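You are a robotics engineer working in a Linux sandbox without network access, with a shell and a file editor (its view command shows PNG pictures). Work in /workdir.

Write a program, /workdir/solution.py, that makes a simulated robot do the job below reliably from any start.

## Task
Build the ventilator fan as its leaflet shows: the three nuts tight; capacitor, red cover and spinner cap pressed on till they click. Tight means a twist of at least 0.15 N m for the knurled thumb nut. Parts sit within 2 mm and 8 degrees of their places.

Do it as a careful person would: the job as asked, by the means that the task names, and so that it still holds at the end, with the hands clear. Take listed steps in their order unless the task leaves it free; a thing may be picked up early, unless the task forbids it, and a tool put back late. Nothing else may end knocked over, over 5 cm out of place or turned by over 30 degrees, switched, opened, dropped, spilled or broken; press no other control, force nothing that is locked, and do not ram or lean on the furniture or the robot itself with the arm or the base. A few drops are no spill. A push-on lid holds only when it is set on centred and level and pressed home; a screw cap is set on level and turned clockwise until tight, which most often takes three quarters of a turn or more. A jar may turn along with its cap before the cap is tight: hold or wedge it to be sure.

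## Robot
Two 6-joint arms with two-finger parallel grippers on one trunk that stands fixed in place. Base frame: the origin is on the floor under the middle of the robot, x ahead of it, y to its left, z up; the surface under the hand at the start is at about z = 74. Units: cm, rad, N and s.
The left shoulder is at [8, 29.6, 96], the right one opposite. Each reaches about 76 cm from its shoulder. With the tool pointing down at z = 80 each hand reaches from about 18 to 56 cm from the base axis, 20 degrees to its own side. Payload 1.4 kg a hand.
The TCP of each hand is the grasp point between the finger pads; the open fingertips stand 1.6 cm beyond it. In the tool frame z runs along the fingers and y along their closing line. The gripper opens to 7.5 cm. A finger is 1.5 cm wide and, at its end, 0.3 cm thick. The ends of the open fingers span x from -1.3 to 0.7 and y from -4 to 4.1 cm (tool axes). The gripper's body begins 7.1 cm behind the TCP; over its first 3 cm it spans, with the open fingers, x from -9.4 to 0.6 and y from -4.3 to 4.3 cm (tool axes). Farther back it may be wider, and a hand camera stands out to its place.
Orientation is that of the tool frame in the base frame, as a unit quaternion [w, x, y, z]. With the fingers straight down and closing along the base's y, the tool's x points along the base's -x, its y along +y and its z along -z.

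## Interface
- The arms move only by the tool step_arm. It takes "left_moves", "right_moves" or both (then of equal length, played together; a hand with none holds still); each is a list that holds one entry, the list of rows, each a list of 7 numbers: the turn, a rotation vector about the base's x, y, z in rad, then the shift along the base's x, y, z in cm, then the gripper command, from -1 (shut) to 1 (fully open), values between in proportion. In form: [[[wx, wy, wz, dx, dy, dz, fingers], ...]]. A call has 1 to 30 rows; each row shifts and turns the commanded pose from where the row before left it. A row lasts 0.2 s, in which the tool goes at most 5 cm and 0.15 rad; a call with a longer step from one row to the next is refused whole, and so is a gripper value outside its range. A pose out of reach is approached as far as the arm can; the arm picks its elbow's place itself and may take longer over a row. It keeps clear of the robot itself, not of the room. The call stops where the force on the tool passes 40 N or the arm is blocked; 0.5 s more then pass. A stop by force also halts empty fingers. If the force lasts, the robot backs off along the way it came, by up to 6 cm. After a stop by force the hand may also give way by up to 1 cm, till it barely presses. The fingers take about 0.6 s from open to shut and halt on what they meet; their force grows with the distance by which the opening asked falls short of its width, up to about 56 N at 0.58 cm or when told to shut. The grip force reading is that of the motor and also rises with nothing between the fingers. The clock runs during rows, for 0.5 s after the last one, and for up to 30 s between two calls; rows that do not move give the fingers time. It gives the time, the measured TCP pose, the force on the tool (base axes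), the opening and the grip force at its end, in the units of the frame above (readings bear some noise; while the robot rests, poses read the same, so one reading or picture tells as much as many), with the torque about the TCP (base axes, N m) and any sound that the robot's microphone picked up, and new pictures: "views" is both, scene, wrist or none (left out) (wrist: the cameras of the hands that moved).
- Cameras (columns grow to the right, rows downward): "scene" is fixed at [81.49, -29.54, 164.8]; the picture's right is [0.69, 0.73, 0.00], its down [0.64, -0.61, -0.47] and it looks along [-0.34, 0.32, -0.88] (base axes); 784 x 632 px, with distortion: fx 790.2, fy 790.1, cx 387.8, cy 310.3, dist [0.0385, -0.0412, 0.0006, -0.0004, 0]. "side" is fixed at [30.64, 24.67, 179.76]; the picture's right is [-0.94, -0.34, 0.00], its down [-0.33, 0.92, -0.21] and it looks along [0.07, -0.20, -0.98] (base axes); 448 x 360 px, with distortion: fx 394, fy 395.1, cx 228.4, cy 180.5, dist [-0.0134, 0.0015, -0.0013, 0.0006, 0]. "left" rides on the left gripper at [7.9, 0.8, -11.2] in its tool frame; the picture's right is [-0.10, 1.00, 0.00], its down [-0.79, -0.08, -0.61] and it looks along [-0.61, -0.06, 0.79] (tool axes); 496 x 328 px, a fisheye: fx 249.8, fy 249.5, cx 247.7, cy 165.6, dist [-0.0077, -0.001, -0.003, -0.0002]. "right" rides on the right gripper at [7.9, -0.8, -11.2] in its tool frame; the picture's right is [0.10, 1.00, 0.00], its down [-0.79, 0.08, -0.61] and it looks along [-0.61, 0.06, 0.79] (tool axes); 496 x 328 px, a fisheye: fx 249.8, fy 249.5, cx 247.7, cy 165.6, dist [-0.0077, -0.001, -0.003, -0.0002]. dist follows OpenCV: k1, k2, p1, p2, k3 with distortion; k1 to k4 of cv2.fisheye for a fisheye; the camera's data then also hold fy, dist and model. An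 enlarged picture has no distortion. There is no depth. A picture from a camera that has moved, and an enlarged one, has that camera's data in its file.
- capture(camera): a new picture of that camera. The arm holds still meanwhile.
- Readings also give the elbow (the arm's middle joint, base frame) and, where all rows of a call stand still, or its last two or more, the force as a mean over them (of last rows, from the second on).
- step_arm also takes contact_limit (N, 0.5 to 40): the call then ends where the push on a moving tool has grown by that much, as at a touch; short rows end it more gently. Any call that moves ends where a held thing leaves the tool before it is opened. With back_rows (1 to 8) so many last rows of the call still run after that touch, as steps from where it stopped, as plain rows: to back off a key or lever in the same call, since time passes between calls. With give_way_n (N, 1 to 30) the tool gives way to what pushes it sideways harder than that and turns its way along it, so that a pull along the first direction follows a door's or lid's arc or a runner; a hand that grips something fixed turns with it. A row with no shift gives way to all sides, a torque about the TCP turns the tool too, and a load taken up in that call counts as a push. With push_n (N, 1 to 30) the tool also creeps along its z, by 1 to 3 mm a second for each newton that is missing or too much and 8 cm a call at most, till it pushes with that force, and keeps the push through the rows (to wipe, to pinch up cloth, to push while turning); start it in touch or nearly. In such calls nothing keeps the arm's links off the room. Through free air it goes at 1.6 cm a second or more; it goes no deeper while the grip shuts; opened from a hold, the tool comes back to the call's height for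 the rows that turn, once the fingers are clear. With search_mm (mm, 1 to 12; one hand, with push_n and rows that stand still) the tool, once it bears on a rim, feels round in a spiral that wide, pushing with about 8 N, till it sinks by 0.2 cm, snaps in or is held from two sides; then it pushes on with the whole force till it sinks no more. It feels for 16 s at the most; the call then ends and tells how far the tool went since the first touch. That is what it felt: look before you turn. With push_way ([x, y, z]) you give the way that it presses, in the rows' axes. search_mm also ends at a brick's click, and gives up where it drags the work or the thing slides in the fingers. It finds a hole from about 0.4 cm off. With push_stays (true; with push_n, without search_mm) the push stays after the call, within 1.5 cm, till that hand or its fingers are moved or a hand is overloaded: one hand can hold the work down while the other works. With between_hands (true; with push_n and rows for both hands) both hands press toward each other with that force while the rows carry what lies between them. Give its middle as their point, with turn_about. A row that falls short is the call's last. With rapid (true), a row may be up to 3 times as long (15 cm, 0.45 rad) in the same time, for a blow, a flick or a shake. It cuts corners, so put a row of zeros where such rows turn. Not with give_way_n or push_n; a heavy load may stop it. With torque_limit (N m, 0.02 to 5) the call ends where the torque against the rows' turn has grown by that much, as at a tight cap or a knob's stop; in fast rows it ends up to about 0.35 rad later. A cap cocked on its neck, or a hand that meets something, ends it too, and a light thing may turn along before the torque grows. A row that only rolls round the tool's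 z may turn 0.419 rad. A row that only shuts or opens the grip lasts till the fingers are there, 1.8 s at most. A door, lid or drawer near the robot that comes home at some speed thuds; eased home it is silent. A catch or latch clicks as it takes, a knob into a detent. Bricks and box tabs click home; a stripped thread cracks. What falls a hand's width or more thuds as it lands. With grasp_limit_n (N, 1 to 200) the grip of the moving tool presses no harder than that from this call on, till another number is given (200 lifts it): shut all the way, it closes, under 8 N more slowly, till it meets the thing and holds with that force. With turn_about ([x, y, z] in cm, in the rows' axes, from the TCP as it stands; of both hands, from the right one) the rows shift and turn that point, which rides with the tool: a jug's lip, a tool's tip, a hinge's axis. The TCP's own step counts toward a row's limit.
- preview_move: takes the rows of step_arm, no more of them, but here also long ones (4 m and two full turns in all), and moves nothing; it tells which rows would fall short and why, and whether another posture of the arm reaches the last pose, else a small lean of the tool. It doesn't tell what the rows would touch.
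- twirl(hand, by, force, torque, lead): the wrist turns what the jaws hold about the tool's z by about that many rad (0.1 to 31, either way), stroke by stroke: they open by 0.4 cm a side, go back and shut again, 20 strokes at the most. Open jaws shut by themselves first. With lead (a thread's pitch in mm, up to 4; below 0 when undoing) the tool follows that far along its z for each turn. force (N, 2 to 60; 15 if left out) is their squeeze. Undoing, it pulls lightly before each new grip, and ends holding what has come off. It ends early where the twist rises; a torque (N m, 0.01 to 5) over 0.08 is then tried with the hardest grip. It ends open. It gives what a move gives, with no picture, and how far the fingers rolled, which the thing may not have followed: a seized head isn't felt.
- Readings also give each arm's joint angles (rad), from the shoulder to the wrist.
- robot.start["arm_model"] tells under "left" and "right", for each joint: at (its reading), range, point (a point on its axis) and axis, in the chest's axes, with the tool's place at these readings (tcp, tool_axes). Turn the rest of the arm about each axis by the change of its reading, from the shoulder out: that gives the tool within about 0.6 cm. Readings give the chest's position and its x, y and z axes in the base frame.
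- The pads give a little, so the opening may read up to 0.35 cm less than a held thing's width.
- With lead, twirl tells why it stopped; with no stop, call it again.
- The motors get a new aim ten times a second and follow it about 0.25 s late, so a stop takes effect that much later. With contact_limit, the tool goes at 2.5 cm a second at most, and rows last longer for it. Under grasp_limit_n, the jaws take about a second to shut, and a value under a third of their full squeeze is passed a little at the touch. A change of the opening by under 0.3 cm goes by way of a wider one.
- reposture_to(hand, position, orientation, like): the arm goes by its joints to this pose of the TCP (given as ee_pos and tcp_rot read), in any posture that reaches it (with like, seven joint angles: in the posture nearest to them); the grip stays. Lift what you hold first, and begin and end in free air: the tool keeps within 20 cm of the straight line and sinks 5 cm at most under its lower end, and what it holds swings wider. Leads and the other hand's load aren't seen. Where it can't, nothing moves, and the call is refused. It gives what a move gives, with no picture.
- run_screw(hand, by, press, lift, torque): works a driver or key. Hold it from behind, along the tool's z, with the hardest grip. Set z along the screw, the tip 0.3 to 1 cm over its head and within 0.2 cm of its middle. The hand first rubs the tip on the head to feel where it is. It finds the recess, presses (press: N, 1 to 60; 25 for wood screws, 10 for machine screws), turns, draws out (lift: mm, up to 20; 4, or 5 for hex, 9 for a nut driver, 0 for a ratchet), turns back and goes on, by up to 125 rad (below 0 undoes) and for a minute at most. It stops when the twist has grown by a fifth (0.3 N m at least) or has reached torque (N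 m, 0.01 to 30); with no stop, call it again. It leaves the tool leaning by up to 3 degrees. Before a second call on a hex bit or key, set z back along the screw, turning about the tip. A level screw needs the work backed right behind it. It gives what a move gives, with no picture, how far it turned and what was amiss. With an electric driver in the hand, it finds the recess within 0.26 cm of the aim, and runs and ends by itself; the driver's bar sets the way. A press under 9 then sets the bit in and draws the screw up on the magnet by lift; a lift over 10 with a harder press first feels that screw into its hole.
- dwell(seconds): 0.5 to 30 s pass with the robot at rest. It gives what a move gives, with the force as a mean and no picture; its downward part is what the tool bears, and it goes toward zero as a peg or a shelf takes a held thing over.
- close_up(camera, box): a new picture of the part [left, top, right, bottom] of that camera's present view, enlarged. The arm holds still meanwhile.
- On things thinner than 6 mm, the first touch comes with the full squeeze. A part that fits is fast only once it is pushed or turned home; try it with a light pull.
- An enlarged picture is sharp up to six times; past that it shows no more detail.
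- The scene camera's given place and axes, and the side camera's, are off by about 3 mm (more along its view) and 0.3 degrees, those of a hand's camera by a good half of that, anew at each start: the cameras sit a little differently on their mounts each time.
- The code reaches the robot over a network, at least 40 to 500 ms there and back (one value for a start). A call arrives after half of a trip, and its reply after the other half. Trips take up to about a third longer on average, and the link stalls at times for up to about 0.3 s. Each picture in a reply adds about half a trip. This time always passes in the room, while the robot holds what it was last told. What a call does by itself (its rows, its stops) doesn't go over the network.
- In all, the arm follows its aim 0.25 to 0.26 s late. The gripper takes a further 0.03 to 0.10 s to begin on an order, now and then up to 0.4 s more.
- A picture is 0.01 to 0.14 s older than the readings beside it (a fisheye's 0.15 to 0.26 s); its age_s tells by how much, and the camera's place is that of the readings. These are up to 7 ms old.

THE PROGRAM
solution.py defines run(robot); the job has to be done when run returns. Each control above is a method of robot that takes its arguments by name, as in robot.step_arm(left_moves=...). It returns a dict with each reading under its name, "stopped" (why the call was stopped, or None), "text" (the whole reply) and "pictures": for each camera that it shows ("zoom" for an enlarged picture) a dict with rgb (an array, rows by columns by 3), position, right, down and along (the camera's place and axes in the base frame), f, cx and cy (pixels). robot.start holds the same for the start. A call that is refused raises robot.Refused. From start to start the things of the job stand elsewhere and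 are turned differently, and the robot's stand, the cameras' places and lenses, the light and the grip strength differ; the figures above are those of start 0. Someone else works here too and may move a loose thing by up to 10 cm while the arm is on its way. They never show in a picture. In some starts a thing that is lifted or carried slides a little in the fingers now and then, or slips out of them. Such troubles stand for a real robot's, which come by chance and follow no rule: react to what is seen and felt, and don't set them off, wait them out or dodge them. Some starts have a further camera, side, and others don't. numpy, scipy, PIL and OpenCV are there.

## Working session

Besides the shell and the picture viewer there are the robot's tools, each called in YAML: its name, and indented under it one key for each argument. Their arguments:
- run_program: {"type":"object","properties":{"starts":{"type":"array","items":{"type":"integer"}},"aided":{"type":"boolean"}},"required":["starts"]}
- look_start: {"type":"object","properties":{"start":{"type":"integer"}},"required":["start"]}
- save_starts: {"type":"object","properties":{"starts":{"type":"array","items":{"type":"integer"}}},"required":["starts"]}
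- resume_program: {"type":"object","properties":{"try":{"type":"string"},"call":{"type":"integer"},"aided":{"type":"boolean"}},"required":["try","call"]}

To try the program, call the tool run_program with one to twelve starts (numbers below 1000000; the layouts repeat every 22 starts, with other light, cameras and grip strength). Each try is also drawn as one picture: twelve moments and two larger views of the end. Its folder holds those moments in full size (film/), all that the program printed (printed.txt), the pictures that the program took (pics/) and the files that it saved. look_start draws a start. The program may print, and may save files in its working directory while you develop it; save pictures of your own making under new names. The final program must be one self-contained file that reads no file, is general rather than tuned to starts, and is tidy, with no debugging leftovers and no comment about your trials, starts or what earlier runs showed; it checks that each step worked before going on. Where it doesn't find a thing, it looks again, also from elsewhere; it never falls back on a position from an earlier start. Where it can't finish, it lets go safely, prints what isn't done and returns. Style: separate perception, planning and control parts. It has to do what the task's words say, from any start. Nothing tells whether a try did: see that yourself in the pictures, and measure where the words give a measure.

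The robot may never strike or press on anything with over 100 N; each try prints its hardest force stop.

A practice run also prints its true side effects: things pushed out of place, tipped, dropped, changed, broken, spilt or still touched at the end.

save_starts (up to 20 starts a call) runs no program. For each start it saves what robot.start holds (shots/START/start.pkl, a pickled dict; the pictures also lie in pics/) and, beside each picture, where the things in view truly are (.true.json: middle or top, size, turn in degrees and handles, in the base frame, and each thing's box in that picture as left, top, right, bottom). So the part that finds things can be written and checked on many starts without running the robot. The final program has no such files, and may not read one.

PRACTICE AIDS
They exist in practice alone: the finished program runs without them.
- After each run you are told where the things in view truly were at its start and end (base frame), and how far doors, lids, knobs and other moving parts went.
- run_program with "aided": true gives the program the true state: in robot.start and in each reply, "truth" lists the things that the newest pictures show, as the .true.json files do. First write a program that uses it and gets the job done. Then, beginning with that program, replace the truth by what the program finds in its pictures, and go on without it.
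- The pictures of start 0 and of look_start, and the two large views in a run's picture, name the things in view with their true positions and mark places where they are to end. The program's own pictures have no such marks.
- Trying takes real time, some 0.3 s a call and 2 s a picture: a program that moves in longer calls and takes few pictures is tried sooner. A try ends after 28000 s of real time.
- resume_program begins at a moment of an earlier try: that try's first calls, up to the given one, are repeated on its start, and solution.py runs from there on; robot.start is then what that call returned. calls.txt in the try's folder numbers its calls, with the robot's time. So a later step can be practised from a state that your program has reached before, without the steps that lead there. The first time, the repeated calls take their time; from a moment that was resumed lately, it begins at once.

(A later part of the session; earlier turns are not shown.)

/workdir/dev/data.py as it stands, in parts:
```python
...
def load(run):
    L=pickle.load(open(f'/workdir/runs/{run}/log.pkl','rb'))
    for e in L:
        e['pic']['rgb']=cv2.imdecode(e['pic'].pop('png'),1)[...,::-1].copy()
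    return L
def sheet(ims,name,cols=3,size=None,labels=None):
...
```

```bash
cd /workdir; cat dev/kin.py dev/util.py dev/data.py dev/meas.py; cat /tmp/m1.py /tmp/m2.py; cat solution.py
```

```text
import numpy as np
from scipy.spatial.transform import Rotation
SIDE={'left':1.0,'right':-1.0}
LO=np.array([-2.583,-1.535,0.26,-1.535,0.035,-2.059]); HI=np.array([3.019,2.059,3.054,1.535,3.106,2.059])
def rot(v): return Rotation.from_rotvec(v).as_matrix()
def rv(R): return Rotation.from_matrix(R).as_rotvec()
def pose(R,p):
    T=np.eye(4);T[:3,:3]=R;T[:3,3]=p;return T
def quatR(q): return Rotation.from_quat([q[1],q[2],q[3],q[0]]).as_matrix()
def chain(h,q):
    s=SIDE[h]
    R1=rot([0,0,-s*q[0]]); b=np.array([6,30*s,96.]); sh=b+R1@[2,0,0]
    R2=R1@rot([0,q[1],0]); el=sh+R2@[0,0,26.4]
    R3=R2@rot([0,q[2]-np.pi/2,0]); wr=el+R3@[24.5,0,6]
    R4=R3@rot([0,q[3]-np.pi/2,0]); w=wr+R4@[0,0,-7.4]
    R5=R4@rot([s*(q[4]-np.pi/2),0,0])
    R6=R5@rot([0,0,s*q[5]])
    Rt=R6@np.diag([-1.,1,-1]); p=w+Rt@[4.4,0,16.63]
    pts=np.array([b,sh,el,wr,w,w]); ax=np.array([[0,0,-s],R1[:,1],R1[:,1],R1[:,1],s*R4[:,0],s*R5[:,2]])
    return pose(Rt,p),pts,ax
def fk(h,q): return chain(h,q)[0]
def ik(h,T):
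    s=SIDE[h];R=T[:3,:3];w=T[:3,3]-R@[4.4,0,16.63]-[6,30*s,96]
    a=np.arctan2(w[1],w[0]); R1=rot([0,0,a]); w=R1.T@w; R6=R1.T@R@np.diag([-1.,1,-1])
    pitch,side,roll=Rotation.from_matrix(R6).as_euler('YXZ')
    r=w[0]-2+7.4*np.sin(pitch); z=w[2]+7.4*np.cos(pitch)
    L2=np.hypot(24.5,6); c=(r*r+z*z-26.4**2-L2**2)/(2*26.4*L2)
    if abs(c)>1: return None
    e=np.arccos(c); q2=np.arctan2(r,z)-np.arctan2(L2*np.sin(e),26.4+L2*c); q3=e+np.arctan2(6,24.5)
    q=np.array([-s*a,q2,q3,pitch-q2-q3+np.pi,np.pi/2+s*side,s*roll])
    return q if (q>LO).all() and (q<HI).all() else None
def tool(p,yaw=0,tilt=0):
    return pose(rot([0,0,yaw])@rot([0,-tilt,0])@np.diag([-1.,1,-1]),p)
def readT(r,h): return pose(quatR(r[h+'_tcp_rot']),r[h+'_ee_pos'])
def readq(r,h): return np.delete(r[h+'_joint angles'],2)
from kin import *
import pickle, cv2
class Rig:
    def __init__(s,robot):
        s.robot=robot; s.r=robot.start; s.grip={'left':1,'right':1}; s.log=[]
    def T(s,h): return readT(s.r,h)
    def q(s,h): return readq(s.r,h)
    def rows(s,h,Ts):
        out=[];A=s.T(h)
        for B in Ts:
            out.append(list(rv(B[:3,:3]@A[:3,:3].T))+list(B[:3,3]-A[:3,3])+[s.grip[h]]);A=B
        return [[float(x) for x in r] for r in out]
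    def joints(s,goals,**kw):
        n=2
        while True:
            rows={h:s.rows(h,[fk(h,s.q(h)+(g-s.q(h))*k/n) for k in range(1,n+1)]) for h,g in goals.items()}
            if all(np.linalg.norm(r[:3])<.14 and np.linalg.norm(r[3:6])<4.5 for v in rows.values() for r in v): break
            n+=1
        for k in range(0,n,30):
            s.r=s.robot.step_arm(**{h+'_moves':[v[k:k+30]] for h,v in rows.items()},**kw)
            if s.r['stopped']: print('STOP',s.r['stopped'])
    def line(s,h,B,step=4.,**kw):
        A=s.T(h);w=rv(B[:3,:3]@A[:3,:3].T);d=B[:3,3]-A[:3,3]
        n=int(max(np.linalg.norm(w)/.14,np.linalg.norm(d)/step))+1
        row=[float(x) for x in list(w/n)+list(d/n)+[s.grip[h]]]
        for k in range(0,n,30):
            s.r=s.robot.step_arm(**{h+'_moves':[[row]*min(30,n-k)]},**kw)
            if s.r['stopped']: print('STOP',s.r['stopped']);break
    def fingers(s,h,g,**kw):
        s.grip[h]=g; s.r=s.robot.step_arm(**{h+'_moves':[[[0,0,0,0,0,0,g]]*3]},**kw)
    def snap(s,cam,box=None,tag=None):
        r=s.robot.capture(camera=cam) if box is None else s.robot.close_up(camera=cam,box=[int(b) for b in box])
        p=dict(list(r['pictures'].values())[0]); p['png']=cv2.imencode('.jpg',p.pop('rgb')[...,::-1],[1,97])[1]
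        s.log.append(dict(cam=cam,box=box,tag=tag,pic=p,read={k:v for k,v in s.r.items() if k not in('pictures','text')}))
        return p
    def save(s): pickle.dump(s.log,open('log.pkl','wb'))
def proj(c,P):
    d=np.asarray(P,float)-c['position'];x,y,z=d@c['right'],d@c['down'],d@c['along']
    if c.get('model')=='fisheye':
        r=np.hypot(x,y);t=np.arctan2(r,z);k=t/r;return np.stack([c['f']*x*k+c['cx'],c['f']*y*k+c['cy']],-1)
    return np.stack([c['f']*x/z+c['cx'],c['f']*y/z+c['cy']],-1)
def boxat(c,P,w,h,W,H):
    u,v=proj(c,P);u=np.clip(u-w/2,0,W-w);v=np.clip(v-h/2,0,H-h);return [u,v,u+w,v+h]
import pickle,cv2,numpy as np
def load(run):
    L=pickle.load(open(f'/workdir/runs/{run}/log.pkl','rb'))
    for e in L:
        e['pic']['rgb']=cv2.imdecode(e['pic'].pop('png'),1)[...,::-1].copy()
    return L
def sheet(ims,name,cols=3,size=None,labels=None):
    ims=[np.ascontiguousarray(i) for i in ims]
    if size: ims=[cv2.resize(i,(size,int(size*i.shape[0]/i.shape[1])),interpolation=cv2.INTER_AREA if size<i.shape[1] else cv2.INTER_CUBIC) for i in ims]
    H=max(i.shape[0] for i in ims);W=max(i.shape[1] for i in ims)
    rows=(len(ims)+cols-1)//cols;out=np.zeros((H*rows,W*cols,3),np.uint8)
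    for k,i in enumerate(ims):
        if i.ndim==2: i=np.dstack([i]*3)
        i=i.copy()
        if labels: cv2.putText(i,str(labels[k]),(4,16),0,.5,(255,255,0),1,cv2.LINE_AA)
        out[k//cols*H:k//cols*H+i.shape[0],k%cols*W:k%cols*W+i.shape[1]]=i
    cv2.imwrite('/workdir/v/'+name+'.jpg',out[...,::-1],[1,92])
import sys;sys.path.insert(0,'/workdir/dev')
for f in ('a_geometry','b_solids','e_fitting'): exec(open(f'/workdir/src/{f}.py').read())
from data import *
np.set_printoptions(precision=3,suppress=True,linewidth=160)
def draw(view,bodies,others=(),crop=True,up=2):
    im=cv2.resize(view.rgb,None,fx=up,fy=up,interpolation=cv2.INTER_CUBIC);allp=[]
    for b in bodies:
        e=Edges(view,b,others);_,px,_=e.in_picture(b.at);allp.append(px)
        for p,w in zip(px,e.weights): cv2.circle(im,tuple(np.round(((p+.5)*up-.5)*16).astype(int)),14,(0,255,0) if w>.6 else (255,0,255),-1,cv2.LINE_AA,4)
    if crop:
        px=np.vstack(allp);c=(px.min(0)+px.max(0))/2*up;h=((px.max(0)-px.min(0)).max()/2+15)*up
        im=cv2.getRectSubPix(im,(int(2*h),int(2*h)),tuple(c))
    return im
def locate(view,body,slack,reach=90,others=(),n=3):
    e=Edges(view,body,others);best=None;c=carry(body.at,e.points.mean(0))
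    for s,sh in e.best_shifts(body.at,reach,n):
        at=turned(body.at,swing(unit(c-view.eye),view.rays(view.project(c)+sh)),view.eye)
        f=fit_pose([view],Body(body.solids,at),slack,others,reach=12)
        if best is None or f.score>best.score: best=f
    return best
def bundle(make,p0,obs,free,iters=(3,2.5,2,1.5,1.5,1.5),psig=.1):
    """obs: list of [view, at, slack, prior]"""
    p=dict(p0)
    for rad in iters:
        S=make(p);n=len(free);A=np.eye(n)/psig**2;b=-np.array([p[k]-p0[k] for k in free])/psig**2
        DS=[make({**p,k:p[k]+1e-4}) for k in free]
        for o in obs:
            v,at,slack,prior=o[:4];oth=o[4] if len(o)>4 else ()
            at=o[1]=fit_pose([v],Body(S,at),slack,oth,reach=rad,prior=prior).at
            e=Edges(v,Body(S,at),oth);eye=carry(inverse(at),v.eye);sp=6/v.scale(at[:3,3])
            allp=lambda S_:np.concatenate([x[0] for s in S_ for x in s.edges(eye,sp)])
            P=allp(S)
            from scipy.spatial import cKDTree
            idx=cKDTree(P).query(e.points)[1]
            world,nr,off,worth=e.match(at,rad)
            loc=(world-v.eye)@v.at[:3,:3];d=loc[:,2:]
            sl=np.hstack([nr,-(nr*loc[:,:2]).sum(1,keepdims=True)/d])*v.f/d@v.at[:3,:3].T
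            Jp=np.hstack([sl,np.cross(world-at[:3,3],sl)]);Jd=np.zeros((len(idx),n))
            for j,D in enumerate(DS):
                Q=allp(D)
                if Q.shape==P.shape:
                    dq=(Q-P)[idx]/1e-4;dq[norm(dq)>30]=0;Jd[:,j]=((dq@at[:3,:3].T)*sl).sum(1)
            w=e.weights*worth**2/(1+(off/(.6*rad))**2)**2/(2+rad**2)
            H=Jp.T*w@Jp+np.diag(1/np.square(slack));C=Jd.T*w@Jp
            A+=Jd.T*w@Jd-C@np.linalg.solve(H,C.T);b+=Jd.T@(w*off)
        dx=np.linalg.solve(A,b)
        for k,x in zip(free,dx): p[k]+=x
    sd=np.sqrt(np.diag(np.linalg.inv(A)))
    print(' '.join('%s=%.3f(%d)'%(k,p[k],s*1000) for k,s in zip(free,sd)))
    return p
def locate2(view,body,slack,reach=60,others=(),scales=(.92,.96,1,1.04,1.08),yaws=(0,),n=4):
    cand=[]
    for a in yaws:
      for sc in scales:
        at=body.at@upright(0,0,0,a);at=shifted(at,(at[:3,3]-view.eye)*(sc-1))
        e=Edges(view,Body(body.solids,at),others);c=carry(at,e.points.mean(0))
        for s,sh in e.best_shifts(at,reach,2): cand.append((s,shifted(at,view.rays(view.project(c)+sh)*norm(c-view.eye)+view.eye-c)))
    cand.sort(key=lambda c:-c[0])
    return max((fit_pose([view],Body(body.solids,at),slack,others,reach=5) for s,at in cand[:n]),key=lambda f:f.score)
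exec(open('/workdir/dev/meas.py').read())
import json
def make(p):
    globals().update(p)
    S=[Box((17,15,pt),(0,0,pt/2),'plate',bevel=pb),
       Lathe([(hb,pt),(hr,pt),(hr,hz),(hi+hc,hz),(hi,hz-hc),(hi,hl),(hj,hl),(hj,hf),(sr,hf),(sr,sz),(si+sc,sz),(si,sz-sc),(si,sf),(hb,sf)],'grey',hx,hy),
       Lathe([(ci,pt),(cr,pt),(cr,cz),(ci+cc,cz),(ci,cz-cc)],'black',cx,cy),
       Box((fw,fd,fz-pt),(fx,fy,(fz+pt)/2),'brown',bevel=.03),
       Box((lw,ld,.01),(lx,ly,pt+.005),'white')]
    for a in np.radians([-90,30,150]):
        x,y=hx+R*np.cos(a),hy+R*np.sin(a)
        S+=[Lathe([(0,pt),(er,pt),(er,ez),(0,ez)],'grey',x,y),Lathe([(0,ez),(tr,ez),(tr,6.6-tc),(tr-tc,6.6),(0,6.6)],'grey',x,y)]
    return S
p0=dict(pt=.4,pb=.05,hb=.55,hr=3.33,hz=2.5,hi=3.03,hc=.08,hl=2.0,hj=2.8,hf=.8,sr=1.52,sz=1.4,si=1.23,sc=.08,sf=.8,hx=0,hy=0,ci=1.28,cr=1.52,cz=1.8,cc=.08,cx=-6.3,cy=-4.8,fw=3.2,fd=2.0,fz=1.4,fx=5.8,fy=-5.4,lw=5,ld=1.6,lx=0,ly=5.8,R=4.9,er=.7,ez=1.2,tr=.24,tc=.1)
if __name__=='__main__':
  obs=[];ims=[]
  for st in (0,4,17):
    L=load(f'005_start{st}');t=[t for t in json.load(open(f'/workdir/shots/{st}/pics/000_scene.true.json'))['things'] if 'frame' in t['name']][0]
    at=upright(*t['centre'][:2],74,np.radians(t['yaw']))
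    for e in L:
        if e['tag']=='frame':
            v=View(e['pic']);f=locate(v,Body(make(p0),at),[1,1,.01,.003,.003,.05],40);print(st,e['cam'],f.score);ims.append(draw(v,[Body(make(p0),f.at)]))
  sheet(ims[:1]+ims[2:3],'a',2,size=900)
__name__='x'
exec(open('/tmp/m1.py').read())
import pickle
mk=make
def make(p): return mk(p)+[Box((p['pw'],p['pd'],.01),(p['fx'],p['fy'],p['fz']+.005),'brown')]
p0.update(pw=2.5,pd=1.3,fd=2.1,fz=1.4,fx=5.8,fy=-5.3,tr=.22)
obs=[];meta=[]
for st in (0,2,3,4,10,17):
    L=load(f'005_start{st}');t=[t for t in json.load(open(f'/workdir/shots/{st}/pics/000_scene.true.json'))['things'] if 'frame' in t['name']][0]
    at=upright(*t['centre'][:2],74,np.radians(t['yaw']))
    for e in L:
        if e['tag']=='frame':
            v=View(e['pic']);sl=[1,1,.3,.005,.005,.05];f=locate(v,Body(make(p0),at),sl,40);obs.append([v,f.at,sl,at]);meta.append((st,e,at))
        if e['tag']=='posez':
            v=View(e['pic']);sl=[1,1,1,.1,.1,.1];f=locate(v,Body(make(p0),at),sl,60,n=4);f=fit_pose([v],Body(make(p0),f.at),sl,reach=8);obs.append([v,f.at,sl,at]);meta.append((st,e,at));print('%.2f'%f.score,end=' ')
print()
good=[o for o in obs if Edges(o[0],Body(make(p0),o[1])).score(o[1])>.42];print(len(good),len(obs))
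p=bundle(make,p0,good,[k for k in p0 if k!='pb'],iters=(5,4,3,2.5,2,1.5,1.5,1.5))
pickle.dump(p,open('/tmp/p.pkl','wb'))
out=[]
for o,(st,e,at) in zip(obs,meta):
    f=fit_pose([o[0]],Body(make(p),o[1]),o[2],reach=6,prior=o[3]);out.append(dict(st=st,cam=e['cam'],read=e['read'],camat=o[0].at,fit=f.at,score=f.score,true=at,spread=f.spread))
pickle.dump(out,open('/workdir/dev/calib.pkl','wb'))
print(np.round([o['score'] for o in out],2))
sheet([draw(o[0],[Body(make(p),o[1])]) for o in (obs[0],obs[3])],'a',2,size=900)
import sys,time;sys.path.insert(0,'/workdir/dev')
from util import *
def ray(c,u,v,z):
    d=c['along']+c['right']*(u-c['cx'])/c['f']+c['down']*(v-c['cy'])/c['f'];return c['position']+d*(z-c['position'][2])/d[2]
def run(robot):
    g=Rig(robot);sc=robot.start['pictures']['scene']
    park={'left':np.array([-0.3,-0.35,2.0,1.49,1.571,0]),'right':np.array([1.0,-0.35,2.0,1.49,1.571,0])}
    g.joints(park)
    F=np.array([48.7,5.4,76])
    todo={'right':[('stator',[38.9,-34.7,76],170),('cover',ray(sc,175,422,75.6),130),('shield',[53.1,-19.2,75.4],200),('fuse',[38.4,-10.8,75],84),('bearing',[26.8,1.8,74.4],84),('prop',[64.9,3.5,75.1],200),('holder',ray(sc,351,312,75),100)],
      'left':[('spacer',[37.4,10.4,74.5],84),('collar',[35.9,16.8,74.4],84),('tube',[44.1,23.8,77.2],100),('capac',ray(sc,473,112,76.5),120),('nut',[49.4,36.1,74.7],84),('cap',ray(sc,631,233,75),84),('rotor',[67.2,35,79],180),('housing',F,200),('clip',ray(sc,414,252,75),100)]}
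    for h in todo:
        b=np.array([6,30*SIDE[h]])
        for name,P,w in todo[h]:
            P=np.array(P);yaw=np.arctan2(*(P[:2]-b)[::-1])
            for elev in (20,62):
                best=None
                for tilt in np.radians(np.arange(-15,55,3)):
                    for D in np.arange(15,30,1.):
                        v=rot([0,0,yaw])@[np.sin(np.radians(elev)),0,-np.cos(np.radians(elev))]
                        T=tool([0,0,0],yaw,tilt);T[:3,3]=P-v*D-T[:3,:3]@[7.9,0,-11.2]
                        a=np.radians(elev)-tilt;q=ik(h,T)
                        if q is None or q[2]<.35 or T[2,3]<(84.5 if name in('housing','clip','holder','prop','rotor','cap') else 82) or not .2<a<.55: continue
                        if best is None or D<best[0]: best=(D,q,T)
                if best is None: print('no view',name,elev);continue
                up=g.T(h).copy();up[2,3]=max(up[2,3],90);g.line(h,up)
                up=best[2].copy();up[2,3]=max(up[2,3],90);qq=ik(h,up)
                if qq is not None: g.joints({h:qq})
                g.joints({h:best[1]});g.line(h,g.T(h))
                p=g.snap(h,tag='full');g.snap(h,boxat(p,P,w,w,496,328),name)
        up=g.T(h).copy();up[2,3]=max(up[2,3],90);g.line(h,up)
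        g.joints({h:park[h]})
    for h,P in (('right',[38,-22,88]),):
        for yaw in (0,-1.1,.7):
            g.joints({h:ik(h,tool(P,yaw,.0))})
            for gr in (1,-1):
                g.fingers(h,gr);g.snap('scene',boxat(sc,np.add(P,[0,0,7]),300,242,784,632),'grip')
        for gr in (1,0,-.5,-1):
            g.fingers(h,gr);print(gr,g.r[h+'_gripper_width'],g.r[h+'_grasp_force']);g.snap(h,[140,80,360,300],'fing')
    g.save()
```

View /workdir/v/leaflet.png

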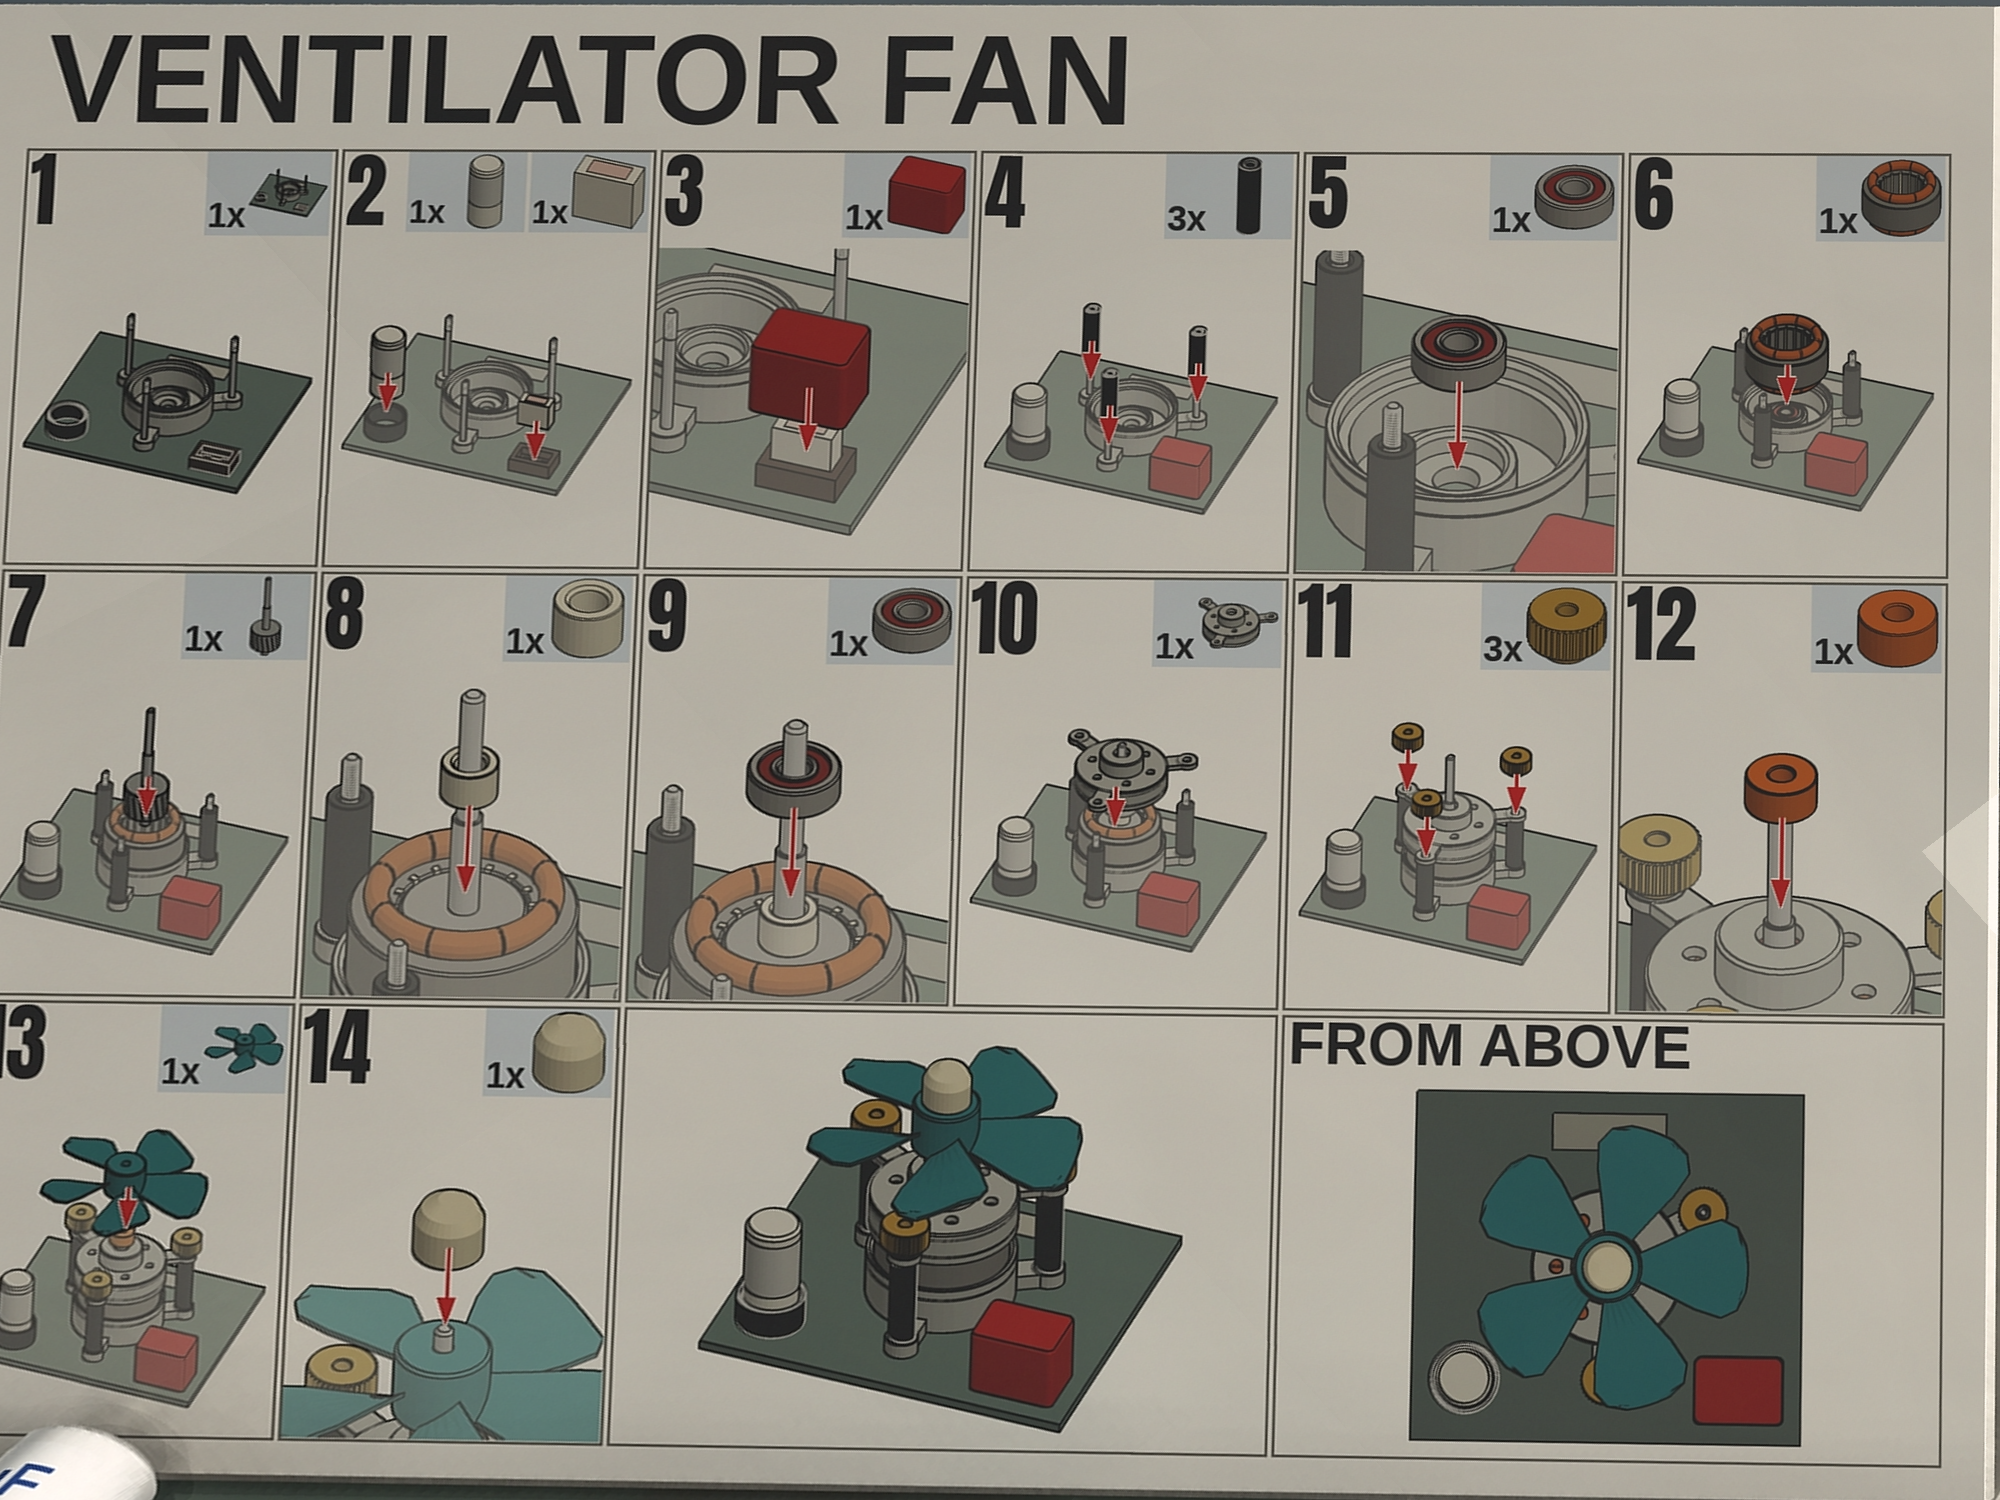

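View /workdir/start0/pics/000_scene.png

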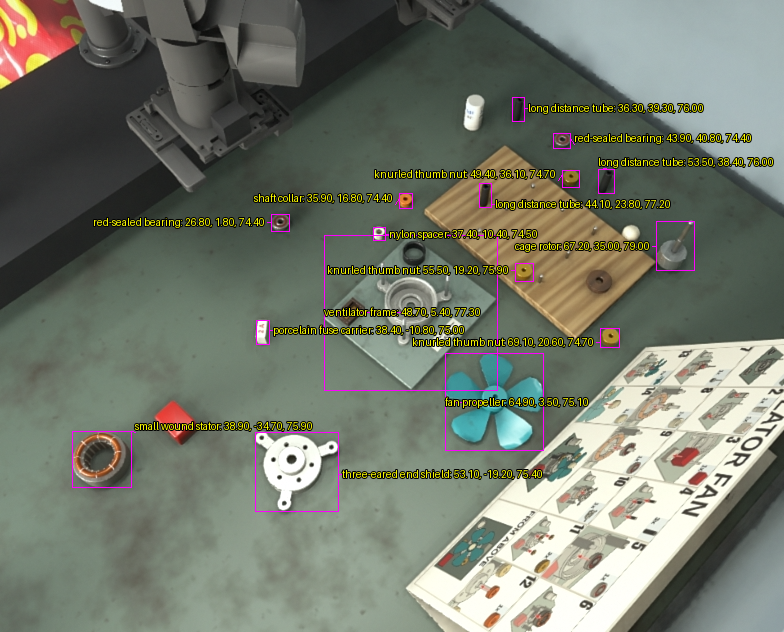

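```bash
cd /workdir; ls v; python -c "
import json
for s in range(20):
    t=json.load(open(f'shots/{s}/pics/000_scene.true.json'))['things']
    print(s,' | '.join('%s %d,%d%s'%(x['name'].split()[-1][:5] if len(x['name'].split()[-1])>1 else x['name'][:5],x['centre'][0],x['centre'][1],('' if x.get('tilt',0)<3 else ' T%d'%x['tilt'])) for x in t))
"; cat shots/0/pics/000_scene.true.json | head -c 2500; nproc; free -m
```

```text
a.jpg
b.jpg
leaflet.png
m0.jpg
m12.jpg
m16.jpg
m4.jpg
m8.jpg
side.jpg
0 frame 48,5 | tube 44,23 | tube 36,39 | tube 53,38 | beari 26,1 | beari 43,40 | stato 38,-34 | rotor 67,35 | space 37,10 | shiel 53,-19 | colla 35,16 | prope 64,3 | carri 38,-10 | nut 55,19 | nut 49,36 | nut 69,20
1 frame 47,-17 | tube 55,15 | tube 45,0 | tube 59,15 | beari 69,10 | beari 47,26 T59 | stato 44,-33 | rotor 39,28 | space 43,-6 | shiel 57,-37 | colla 49,0 | prope 63,0 | carri 36,15 | nut 51,-3 | nut 54,4 | nut 34,2
2 frame 49,-3 | tube 59,15 | tube 56,10 | tube 37,3 | beari 31,-1 | beari 31,5 | stato 38,-31 | rotor 49,32 | space 71,31 | shiel 50,-23 | colla 61,31 | prope 64,-3 | carri 37,24 | nut 43,16 | nut 54,34 | nut 43,30
3 frame 49,-12 | tube 43,0 | tube 45,37 T90 | tube 61,-21 | beari 47,8 | beari 50,2 | stato 29,-14 | rotor 61,31 T90 | space 61,-16 | shiel 60,-30 | colla 64,4 | prope 65,-5 | carri 38,14 | nut 36,2 | nut 68,11 | nut 55,29
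4 frame 30,-7 | tube 39,5 | tube 57,-14 | tube 45,-17 | beari 51,1 | beari 47,0 | stato 35,-30 | rotor 67,8 | space 33,7 | shiel 60,-32 | colla 39,26 | prope 65,-5 | carri 36,19 | nut 51,18 | nut 52,-12 | nut 50,8
5 frame 44,-4 | tube 60,8 | tube 36,32 | tube 70,26 | beari 30,0 | beari 32,19 | stato 48,-29 | rotor 49,32 | space 42,26 | shiel 64,-14 | colla 62,33 | prope 65,0 | carri 61,27 | nut 54,15 | nut 37,15 | nut 38,-19
6 frame 31,-7 | tube 64,13 | tube 47,26 | tube 54,-18 | beari 63,3 | beari 47,3 | stato 31,-28 | rotor 64,24 | space 31,21 | shiel 49,-32 | colla 51,3 | prope 57,-7 | carri 50,29 | nut 61,30 | nut 56,26 | nut 38,29
7 frame 46,-11 | tube 39,20 | tube 45,4 | tube 57,14 | beari 33,-1 | beari 50,28 | stato 46,-42 | rotor 36,12 | space 34,21 | shiel 63,-32 | colla 57,26 | prope 64,0 | carri 65,22 | nut 33,-10 | nut 45,28 | nut 68,18
8 frame 49,-6 | tube 50,30 | tube 35,22 | tube 54,28 | beari 27,-2 | beari 51,21 | stato 23,-20 | rotor 42,8 | space 70,11 | shiel 43,-38 | colla 64,27 | prope 64,-4 | carri 55,6 | nut 64,19 | nut 38,-17 | nut 35,10
9 frame 49,-7 | tube 62,12 | tube 68,15 | tube 53,24 | beari 47,35 | beari 34,3 | stato 28,-25 | rotor 46,26 | space 27,10 | shiel 56,-27 | colla 56,28 | prope 65,-7 | carri 69,-19 | nut 36,21 | nut 68,12 | nut 35,-7
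10 frame 46,0 | tube 36,29 | tube 62,30 | tube 60,35 | beari 30,13 | beari 69,11 | stato 37,-17 | rotor 50,27 | space 54,40 | shiel 53,-23 | colla 39,13 | prope 65,1 | carri 54,31 T90 | nut 40,28 | nut 47,33 | nut 37,22
11 frame 49,-8 | tube 65,18 | tube 53,6 | tube 46,30 | beari 50,21 | beari 33,-6 | stato 35,-22 | rotor 32,12 | space 32,8 | shiel 54,-35 | colla 41,3 | prope 65,-5 | carri 68,10 T90 | nut 64,4 | nut 34,26 | nut 60,27
12 frame 49,0 | tube 33,18 | tube 52,22 | tube 36,30 | beari 27,22 | beari 36,35 | stato 28,1 | rotor 44,40 | space 53,42 | shiel 58,-21 | colla 62,18 | prope 65,4 | carri 68,16 | nut 53,10 | nut 31,10 | nut 45,15
13 frame 50,-6 | tube 38,1 | tube 62,29 | tube 42,4 | beari 33,2 | beari 72,18 | stato 24,-16 | rotor 38,-6 | space 62,4 | shiel 50,-36 | colla 24,-4 | prope 65,-5 | carri 59,21 | nut 56,7 | nut 53,26 | nut 41,15
14 frame 34,-4 | tube 47,10 | tube 46,26 | tube 69,11 | beari 77,12 | beari 58,9 | stato 55,-23 | rotor 40,25 | space 53,-13 | shiel 42,-34 | colla 50,27 | prope 60,-3 | carri 69,16 | nut 35,20 | nut 63,18 | nut 62,24
15 frame 49,-8 | tube 45,20 | tube 61,23 | tube 42,4 | beari 45,6 | beari 52,4 | stato 34,-18 | rotor 35,7 | space 28,11 | shiel 62,-23 | colla 56,30 | prope 64,-3 | carri 55,25 T90 | nut 69,21 | nut 51,14 | nut 34,-6
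16 frame 57,-29 | tube 46,10 | tube 40,28 | tube 60,18 | beari 49,-8 | beari 73,17 | stato 38,-21 | rotor 54,28 | space 65,3 | shiel 33,-8 | colla 50,11 | prope 61,-5 | carri 34,18 | nut 47,30 | nut 59,28 | nut 36,10
17 frame 49,-8 | tube 36,11 | tube 40,5 | tube 37,-7 | beari 55,13 | beari 46,24 T47 | stato 28,-16 | rotor 60,30 | space 40,8 | shiel 57,-26 | colla 62,4 | prope 65,-5 | carri 61,25 | nut 47,4 | nut 52,8 | nut 38,24 T55
18 frame 47,-4 | tube 56,5 T90 | tube 64,-14 | tube 40,26 T90 | beari 34,6 | beari 24,4 | stato 33,-34 | rotor 50,28 | space 49,-16 | shiel 51,-29 | colla 64,19 | prope 65,-5 | carri 42,21 | nut 60,27 | nut 52,12 | nut 53,17
19 frame 49,-8 | tube 37,3 | tube 64,17 | tube 51,7 | beari 33,8 | beari 54,4 | stato 47,-25 | rotor 69,16 | space 39,8 | shiel 63,-28 | colla 44,26 | prope 65,-5 | carri 69,9 T90 | nut 37,-13 | nut 43,4 | nut 35,23
{"time_s": 0.0, "things": [{"name": "ventilator frame", "centre": [48.7, 5.4, 77.3], "size": [17.0, 15.0, 6.6], "yaw": -85.0, "tilt": 0, "foot_top_z": [74.0, 80.6], "box": [324, 235, 497, 390]}, {"name": "long distance tube", "centre": [44.1, 23.8, 77.2], "size": [1.2, 1.2, 4.0], "yaw": 116.0, "tilt": 0, "foot_top_z": [75.2, 79.2], "box": [479, 183, 491, 207]}, {"name": "long distance tube", "centre": [36.3, 39.3, 76.0], "size": [1.2, 1.2, 4.0], "yaw": 39.0, "tilt": 0, "foot_top_z": [74.0, 78.0], "box": [512, 97, 524, 121]}, {"name": "long distance tube", "centre": [53.5, 38.4, 76.0], "size": [1.2, 1.2, 4.0], "yaw": -97.0, "tilt": 0, "foot_top_z": [74.0, 78.0], "box": [598, 169, 614, 193]}, {"name": "red-sealed bearing", "centre": [26.8, 1.8, 74.4], "size": [2.4, 2.4, 0.8], "yaw": -151.0, "tilt": 0, "foot_top_z": [74.0, 74.8], "box": [271, 214, 289, 231]}, {"name": "red-sealed bearing", "centre": [43.9, 40.8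, 74.4], "size": [2.4, 2.4, 0.8], "yaw": -86.0, "tilt": 0, "foot_top_z": [74.0, 74.8], "box": [553, 133, 570, 148]}, {"name": "small wound stator", "centre": [38.9, -34.7, 75.9], "size": [6.0, 6.0, 3.8], "yaw": -81.0, "tilt": 0, "foot_top_z": [74.0, 77.8], "box": [72, 431, 131, 487]}, {"name": "cage rotor", "centre": [67.2, 35.0, 79.0], "size": [3.3, 3.3, 10.0], "yaw": 93.0, "tilt": 0, "foot_top_z": [74.0, 84.0], "box": [656, 221, 694, 270]}, {"name": "nylon spacer", "centre": [37.4, 10.4, 74.5], "size": [1.5, 1.5, 1.0], "yaw": -52.0, "tilt": 0, "foot_top_z": [74.0, 75.0], "box": [373, 227, 385, 240]}, {"name": "three-eared end shield", "centre": [53.1, -19.2, 75.4], "size": [9.8, 8.9, 2.8], "yaw": -81.0, "tilt": 0, "foot_top_z": [74.0, 76.7], "box": [255, 432, 338, 511]}, {"name": "shaft collar", "centre": [35.9, 16.8, 74.4], "size": [1.8, 1.8, 0.9], "yaw": -13.0, "tilt": 0, "foot_top_z": [74.0, 74.9], "box": [399, 193, 412, 208]}, {"name": "fan propeller", "centre": [64.9, 3.5, 75.1], "size": [11.8, 12.2, 2.2], "yaw": -87.0, "tilt": 0, "foot_top_z": [74.0, 76.2], "box": [445, 353, 543, 450]}, {"name": "porcelain fuse carrier", "centre": [38.4, -10.8, 75.0], "size": [2.4, 1.2, 2.0], "yaw": 134.0, "tilt": 0, "foot_top_z": [74.0, 76.0], "box": [256, 320, 269, 344]}, {"name": "knurled thumb nut", "centre": [55.5, 19.2, 75.9], "size": [2.2, 2.2, 1.4], "yaw": -164.0, "tilt": 0, "foot_top_z": [75.2, 76.6], "box": [515, 263, 533, 281]}, {"name": "knurled thumb nut", "centre": [49.4, 36.1, 74.7], "size": [2.2, 2.2, 1.4], "yaw": -12.0, "tilt": 0, "foot_top_z": 2
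               total        used        free      shared  buff/cache   available
Mem:            3984         282        3776          13          97        3701
Swap:              0           0           0
```

```bash
cd /workdir; ls runs/004_start0 runs/003_start2; head -c 5000 runs/004_start0/printed.txt; head -20 runs/004_start0/calls.txt | cut -c1-200
```

```text
runs/003_start2:
calls.txt
film
film.png
pics
printed.txt
solution.py

runs/004_start0:
calls.txt
film
film.png
pics
printed.txt
solution.py
/workdir/runs/004_start0 ['.link', 'solution.py', 'printed.txt', 'pics'] True 2 ['Refused', 'start']
t: 0.8
left_ee_pos: [31.46, 23.84, 102.25]
left_tcp_rot: [0.002, 0.001, 1.0, -0.004]
left_ft_force: [-0.2, -0.3, 0.3]
left_mean force: [0.3, -0.17, 0.03]
left_wrist_torque: [0.0, -0.05, 0.0]
left_gripper_width: 7.49
left_grasp_force: 0.0
left_joint angles: [0.201, 0.133, 0.0, 1.513, 1.491, 1.566, 0.199]
left_elbow: [11.29, 29.11, 122.04]
right_ee_pos: [27.05, -5.2, 99.85]
right_tcp_rot: [0.007, 0.0, 1.0, 0.007]
right_ft_force: [0.1, -0.6, -0.5]
right_mean force: [-0.04, -0.28, -0.18]
right_wrist_torque: [-0.02, -0.01, 0.0]
right_gripper_width: 7.49
right_grasp_force: 0.1
right_joint angles: [0.773, 0.307, 0.0, 1.393, 1.421, 1.571, 0.771]
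right_elbow: [13.12, -22.93, 121.03]
right joints allow a turn about the tool's z of: [1.222, -2.967]
chest position: [0.0, -0.01, 96.0]
chest axes: [[1.0, 0.0, 0.0], [0.0, 1.0, 0.0], [0.0, 0.0, 1.0]]
dict_keys(['stopped', 'text', 't', 'left_ee_pos', 'left_tcp_rot', 'left_ft_force', 'left_mean force', 'left_wrist_torque', 'left_gripper_width', 'left_grasp_force', 'left_joint angles', 'left_elbow', 'right_ee_pos', 'right_tcp_rot', 'right_ft_force', 'right_mean force', 'right_wrist_torque', 'right_gripper_width', 'right_grasp_force', 'right_joint angles', 'right_elbow', "right joints allow a turn about the tool's z of", 'chest position', 'chest axes', 'pictures'])
t 0.8 [27.05, -5.2, 99.85] [0.007, 0.0, 1.0, 0.007] F [0.1, -0.6, -0.5] w 7.49 q [0.773, 0.307, 0.0, 1.393, 1.421, 1.571, 0.771] None wall 0.9
t 1.8 [27.05, -5.2, 99.85] [0.007, 0.0, 1.0, 0.007] F [0.8, -0.7, 0.3] w 7.49 q [0.773, 0.307, 0.0, 1.393, 1.421, 1.571, 0.771] None wall 1.8
t 2.7 [27.05, -5.2, 99.85] [0.007, 0.0, 1.0, 0.007] F [0.2, 0.2, -0.7] w 7.49 q [0.773, 0.307, 0.0, 1.393, 1.421, 1.571, 0.771] None wall 2.7
move +x 10, down 10
t: 4.4
left_ee_pos: [31.46, 23.85, 102.25]
left_tcp_rot: [0.002, 0.0, 1.0, -0.004]
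left_ft_force: [0.5, -0.5, -1.0]
left_wrist_torque: [-0.03, 0.01, 0.0]
left_gripper_width: 7.49
left_grasp_force: 0.0
left_joint angles: [0.201, 0.133, 0.0, 1.513, 1.491, 1.566, 0.199]
left_elbow: [11.29, 29.11, 122.04]
right_ee_pos: [36.89, -5.3, 90.1]
right_tcp_rot: [0.008, -0.001, 1.0, 0.005]
right_ft_force: [-7.9, -6.2, -1.2]
right_wrist_torque: [-0.08, 0.02, 0.0]
right_gripper_width: 7.49
right_grasp_force: 0.0
right_joint angles: [0.611, 0.63, 0.0, 1.304, 1.187, 1.573, 0.609]
right_elbow: [20.18, -20.01, 117.24]
right joints allow a turn about the tool's z of: [1.396, -2.793]
chest position: [0.0, -0.01, 96.0]
chest axes: [[1.0, 0.0, 0.0], [0.0, 1.0, 0.0], [0.0, 0.0, 1.0]]
t 4.4 [36.89, -5.3, 90.1] [0.008, -0.001, 1.0, 0.005] F [-7.9, -6.2, -1.2] w 7.49 q [0.611, 0.63, 0.0, 1.304, 1.187, 1.573, 0.609] None wall 4.4
t 5.3 [36.87, -5.36, 90.1] [0.008, 0.0, 1.0, 0.004] F [-2.6, -1.2, 0.8] w 7.49 q [0.611, 0.63, 0.0, 1.304, 1.189, 1.573, 0.609] None wall 5.4
t 6.2 [36.87, -5.36, 90.1] [0.008, 0.0, 1.0, 0.004] F [-1.9, -0.9, -0.3] w 7.49 q [0.611, 0.63, 0.0, 1.304, 1.189, 1.573, 0.609] None wall 7.4
x
t 7.1 [36.98, -5.34, 90.06] [0.008, 0.0, 1.0, 0.004] F [-9.0, -4.2, -2.7] w 7.49 q [0.609, 0.635, 0.0, 1.297, 1.19, 1.573, 0.609] None wall 8.4
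t 8.0 [37.1, -5.22, 89.96] [0.008, 0.0, 1.0, 0.005] F [-3.9, -1.8, -0.1] w 7.49 q [0.609, 0.641, 0.0, 1.293, 1.189, 1.573, 0.609] None wall 9.3
t 8.9 [37.22, -5.16, 89.97] [0.009, 0.0, 1.0, 0.005] F [-2.9, -1.4, -0.5] w 7.49 q [0.609, 0.646, 0.0, 1.286, 1.19, 1.573, 0.609] None wall 10.2
t 9.8 [37.33, -5.19, 89.96] [0.01, 0.0, 1.0, 0.006] F [-5.3, -3.3, -1.1] w 7.49 q [0.607, 0.648, 0.0, 1.283, 1.189, 1.573, 0.607] None wall 11.0
t 10.8 [37.54, -5.19, 89.88] [0.01, 0.0, 1.0, 0.006] F [-4.2, -2.5, 0.1] w 7.49 q [0.606, 0.653, 0.0, 1.278, 1.189, 1.573, 0.606] None wall 11.7
t 11.7 [37.6, -5.12, 89.92] [0.01, 0.0, 1.0, 0.006] F [-3.6, -1.6, -0.5] w 7.49 q [0.606, 0.656, 0.0, 1.269, 1.192, 1.573, 0.604] None wall 13.5
t 12.6 [37.66, -5.14, 89.95] [0.011, 0.0, 1.0, 0.007] F [-1.7, -0.9, -0.4] w 7.49 q [0.604, 0.658, 0.0, 1.265, 1.192, 1.573, 0.604] None wall 14.3
t 13.5 [37.79, -5.07, 89.94] [0.011, 0.0, 1.0, 0.006] F [-3.5, -1.6, -1.2] w 7.49 q [0.604, 0.665, 0.0, 1.255, 1.197, 1.573, 0.602] None wall 15.1
t 14.4 [37.87, -5.03, 89.94] [0.011, 0.0, 1.0, 0.007] F [-3.5, -1.3, 0.1] w 7.49 q [0.604, 0.667, 0.0, 1.25, 1.197, 1.573, 0.602] None wall 15.9
t 15.3 [38.03, -5.04, 89.88] [0.011, -0.001, 1.0, 0.007] F [-9.0, -6.0, -2.1] w 7.49 q [0.602, 0.672, 0.0, 1.243, 1.199, 1.573, 0.6] None wall 16.6
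t 16.2 [38.16, -5.11, 89.92] [0.011, 0.0, 1.0, 0.007] F [-3.4, -1.7, -1.6] w 7.49 q [0.599, 0.675, 0.0, 1.237, 1.203, 1.573, 0.599] None wall 17.4
t 17.1 [38.22, -5.11, 89.91] [0.01, 0.0, 1.0, 0.007] F [-4.0, -1.0, -0.7] w 7.49 q [0.597, 0.679, 0.0, 1.232, 1.206, 1.573, 0.597] None wall 19.0
-x
t 18.1 [38.23, -5.08, 89.93] [0.011, 0.0, 1.0, 0.007] F [-1.4, -0.8, 0.2] w 7.49 q [0.597, 0.679, 0.0, 1.232, 1.204, 1.573, 0.597] None wall 19.7
t 19.0 [38.2, -5.11, 89.9] [0.01, 01 0.8 s step_arm
2 1.8 s step_arm
3 2.7 s step_arm
4 4.4 s step_arm
5 5.3 s step_arm
6 6.2 s step_arm
7 7.1 s step_arm
8 8.0 s step_arm
9 8.9 s step_arm
10 9.8 s step_arm
11 10.8 s step_arm
12 11.7 s step_arm
13 12.6 s step_arm
14 13.5 s step_arm
15 14.4 s step_arm
16 15.3 s step_arm
17 16.2 s step_arm
18 17.1 s step_arm
19 18.1 s step_arm
20 19.0 s step_arm
```

```bash
cd /workdir; export OPENBLAS_NUM_THREADS=1; python -c "
import sys;sys.path.insert(0,'dev')
from data import *
L=load('006_start0')
sheet([e['pic']['rgb'] for e in L if e['tag']=='grip'][::2]+[e['pic']['rgb'] for e in L if e['tag']=='fing'][1:],'a',3,size=520)
"
```

```text
(no output)
```

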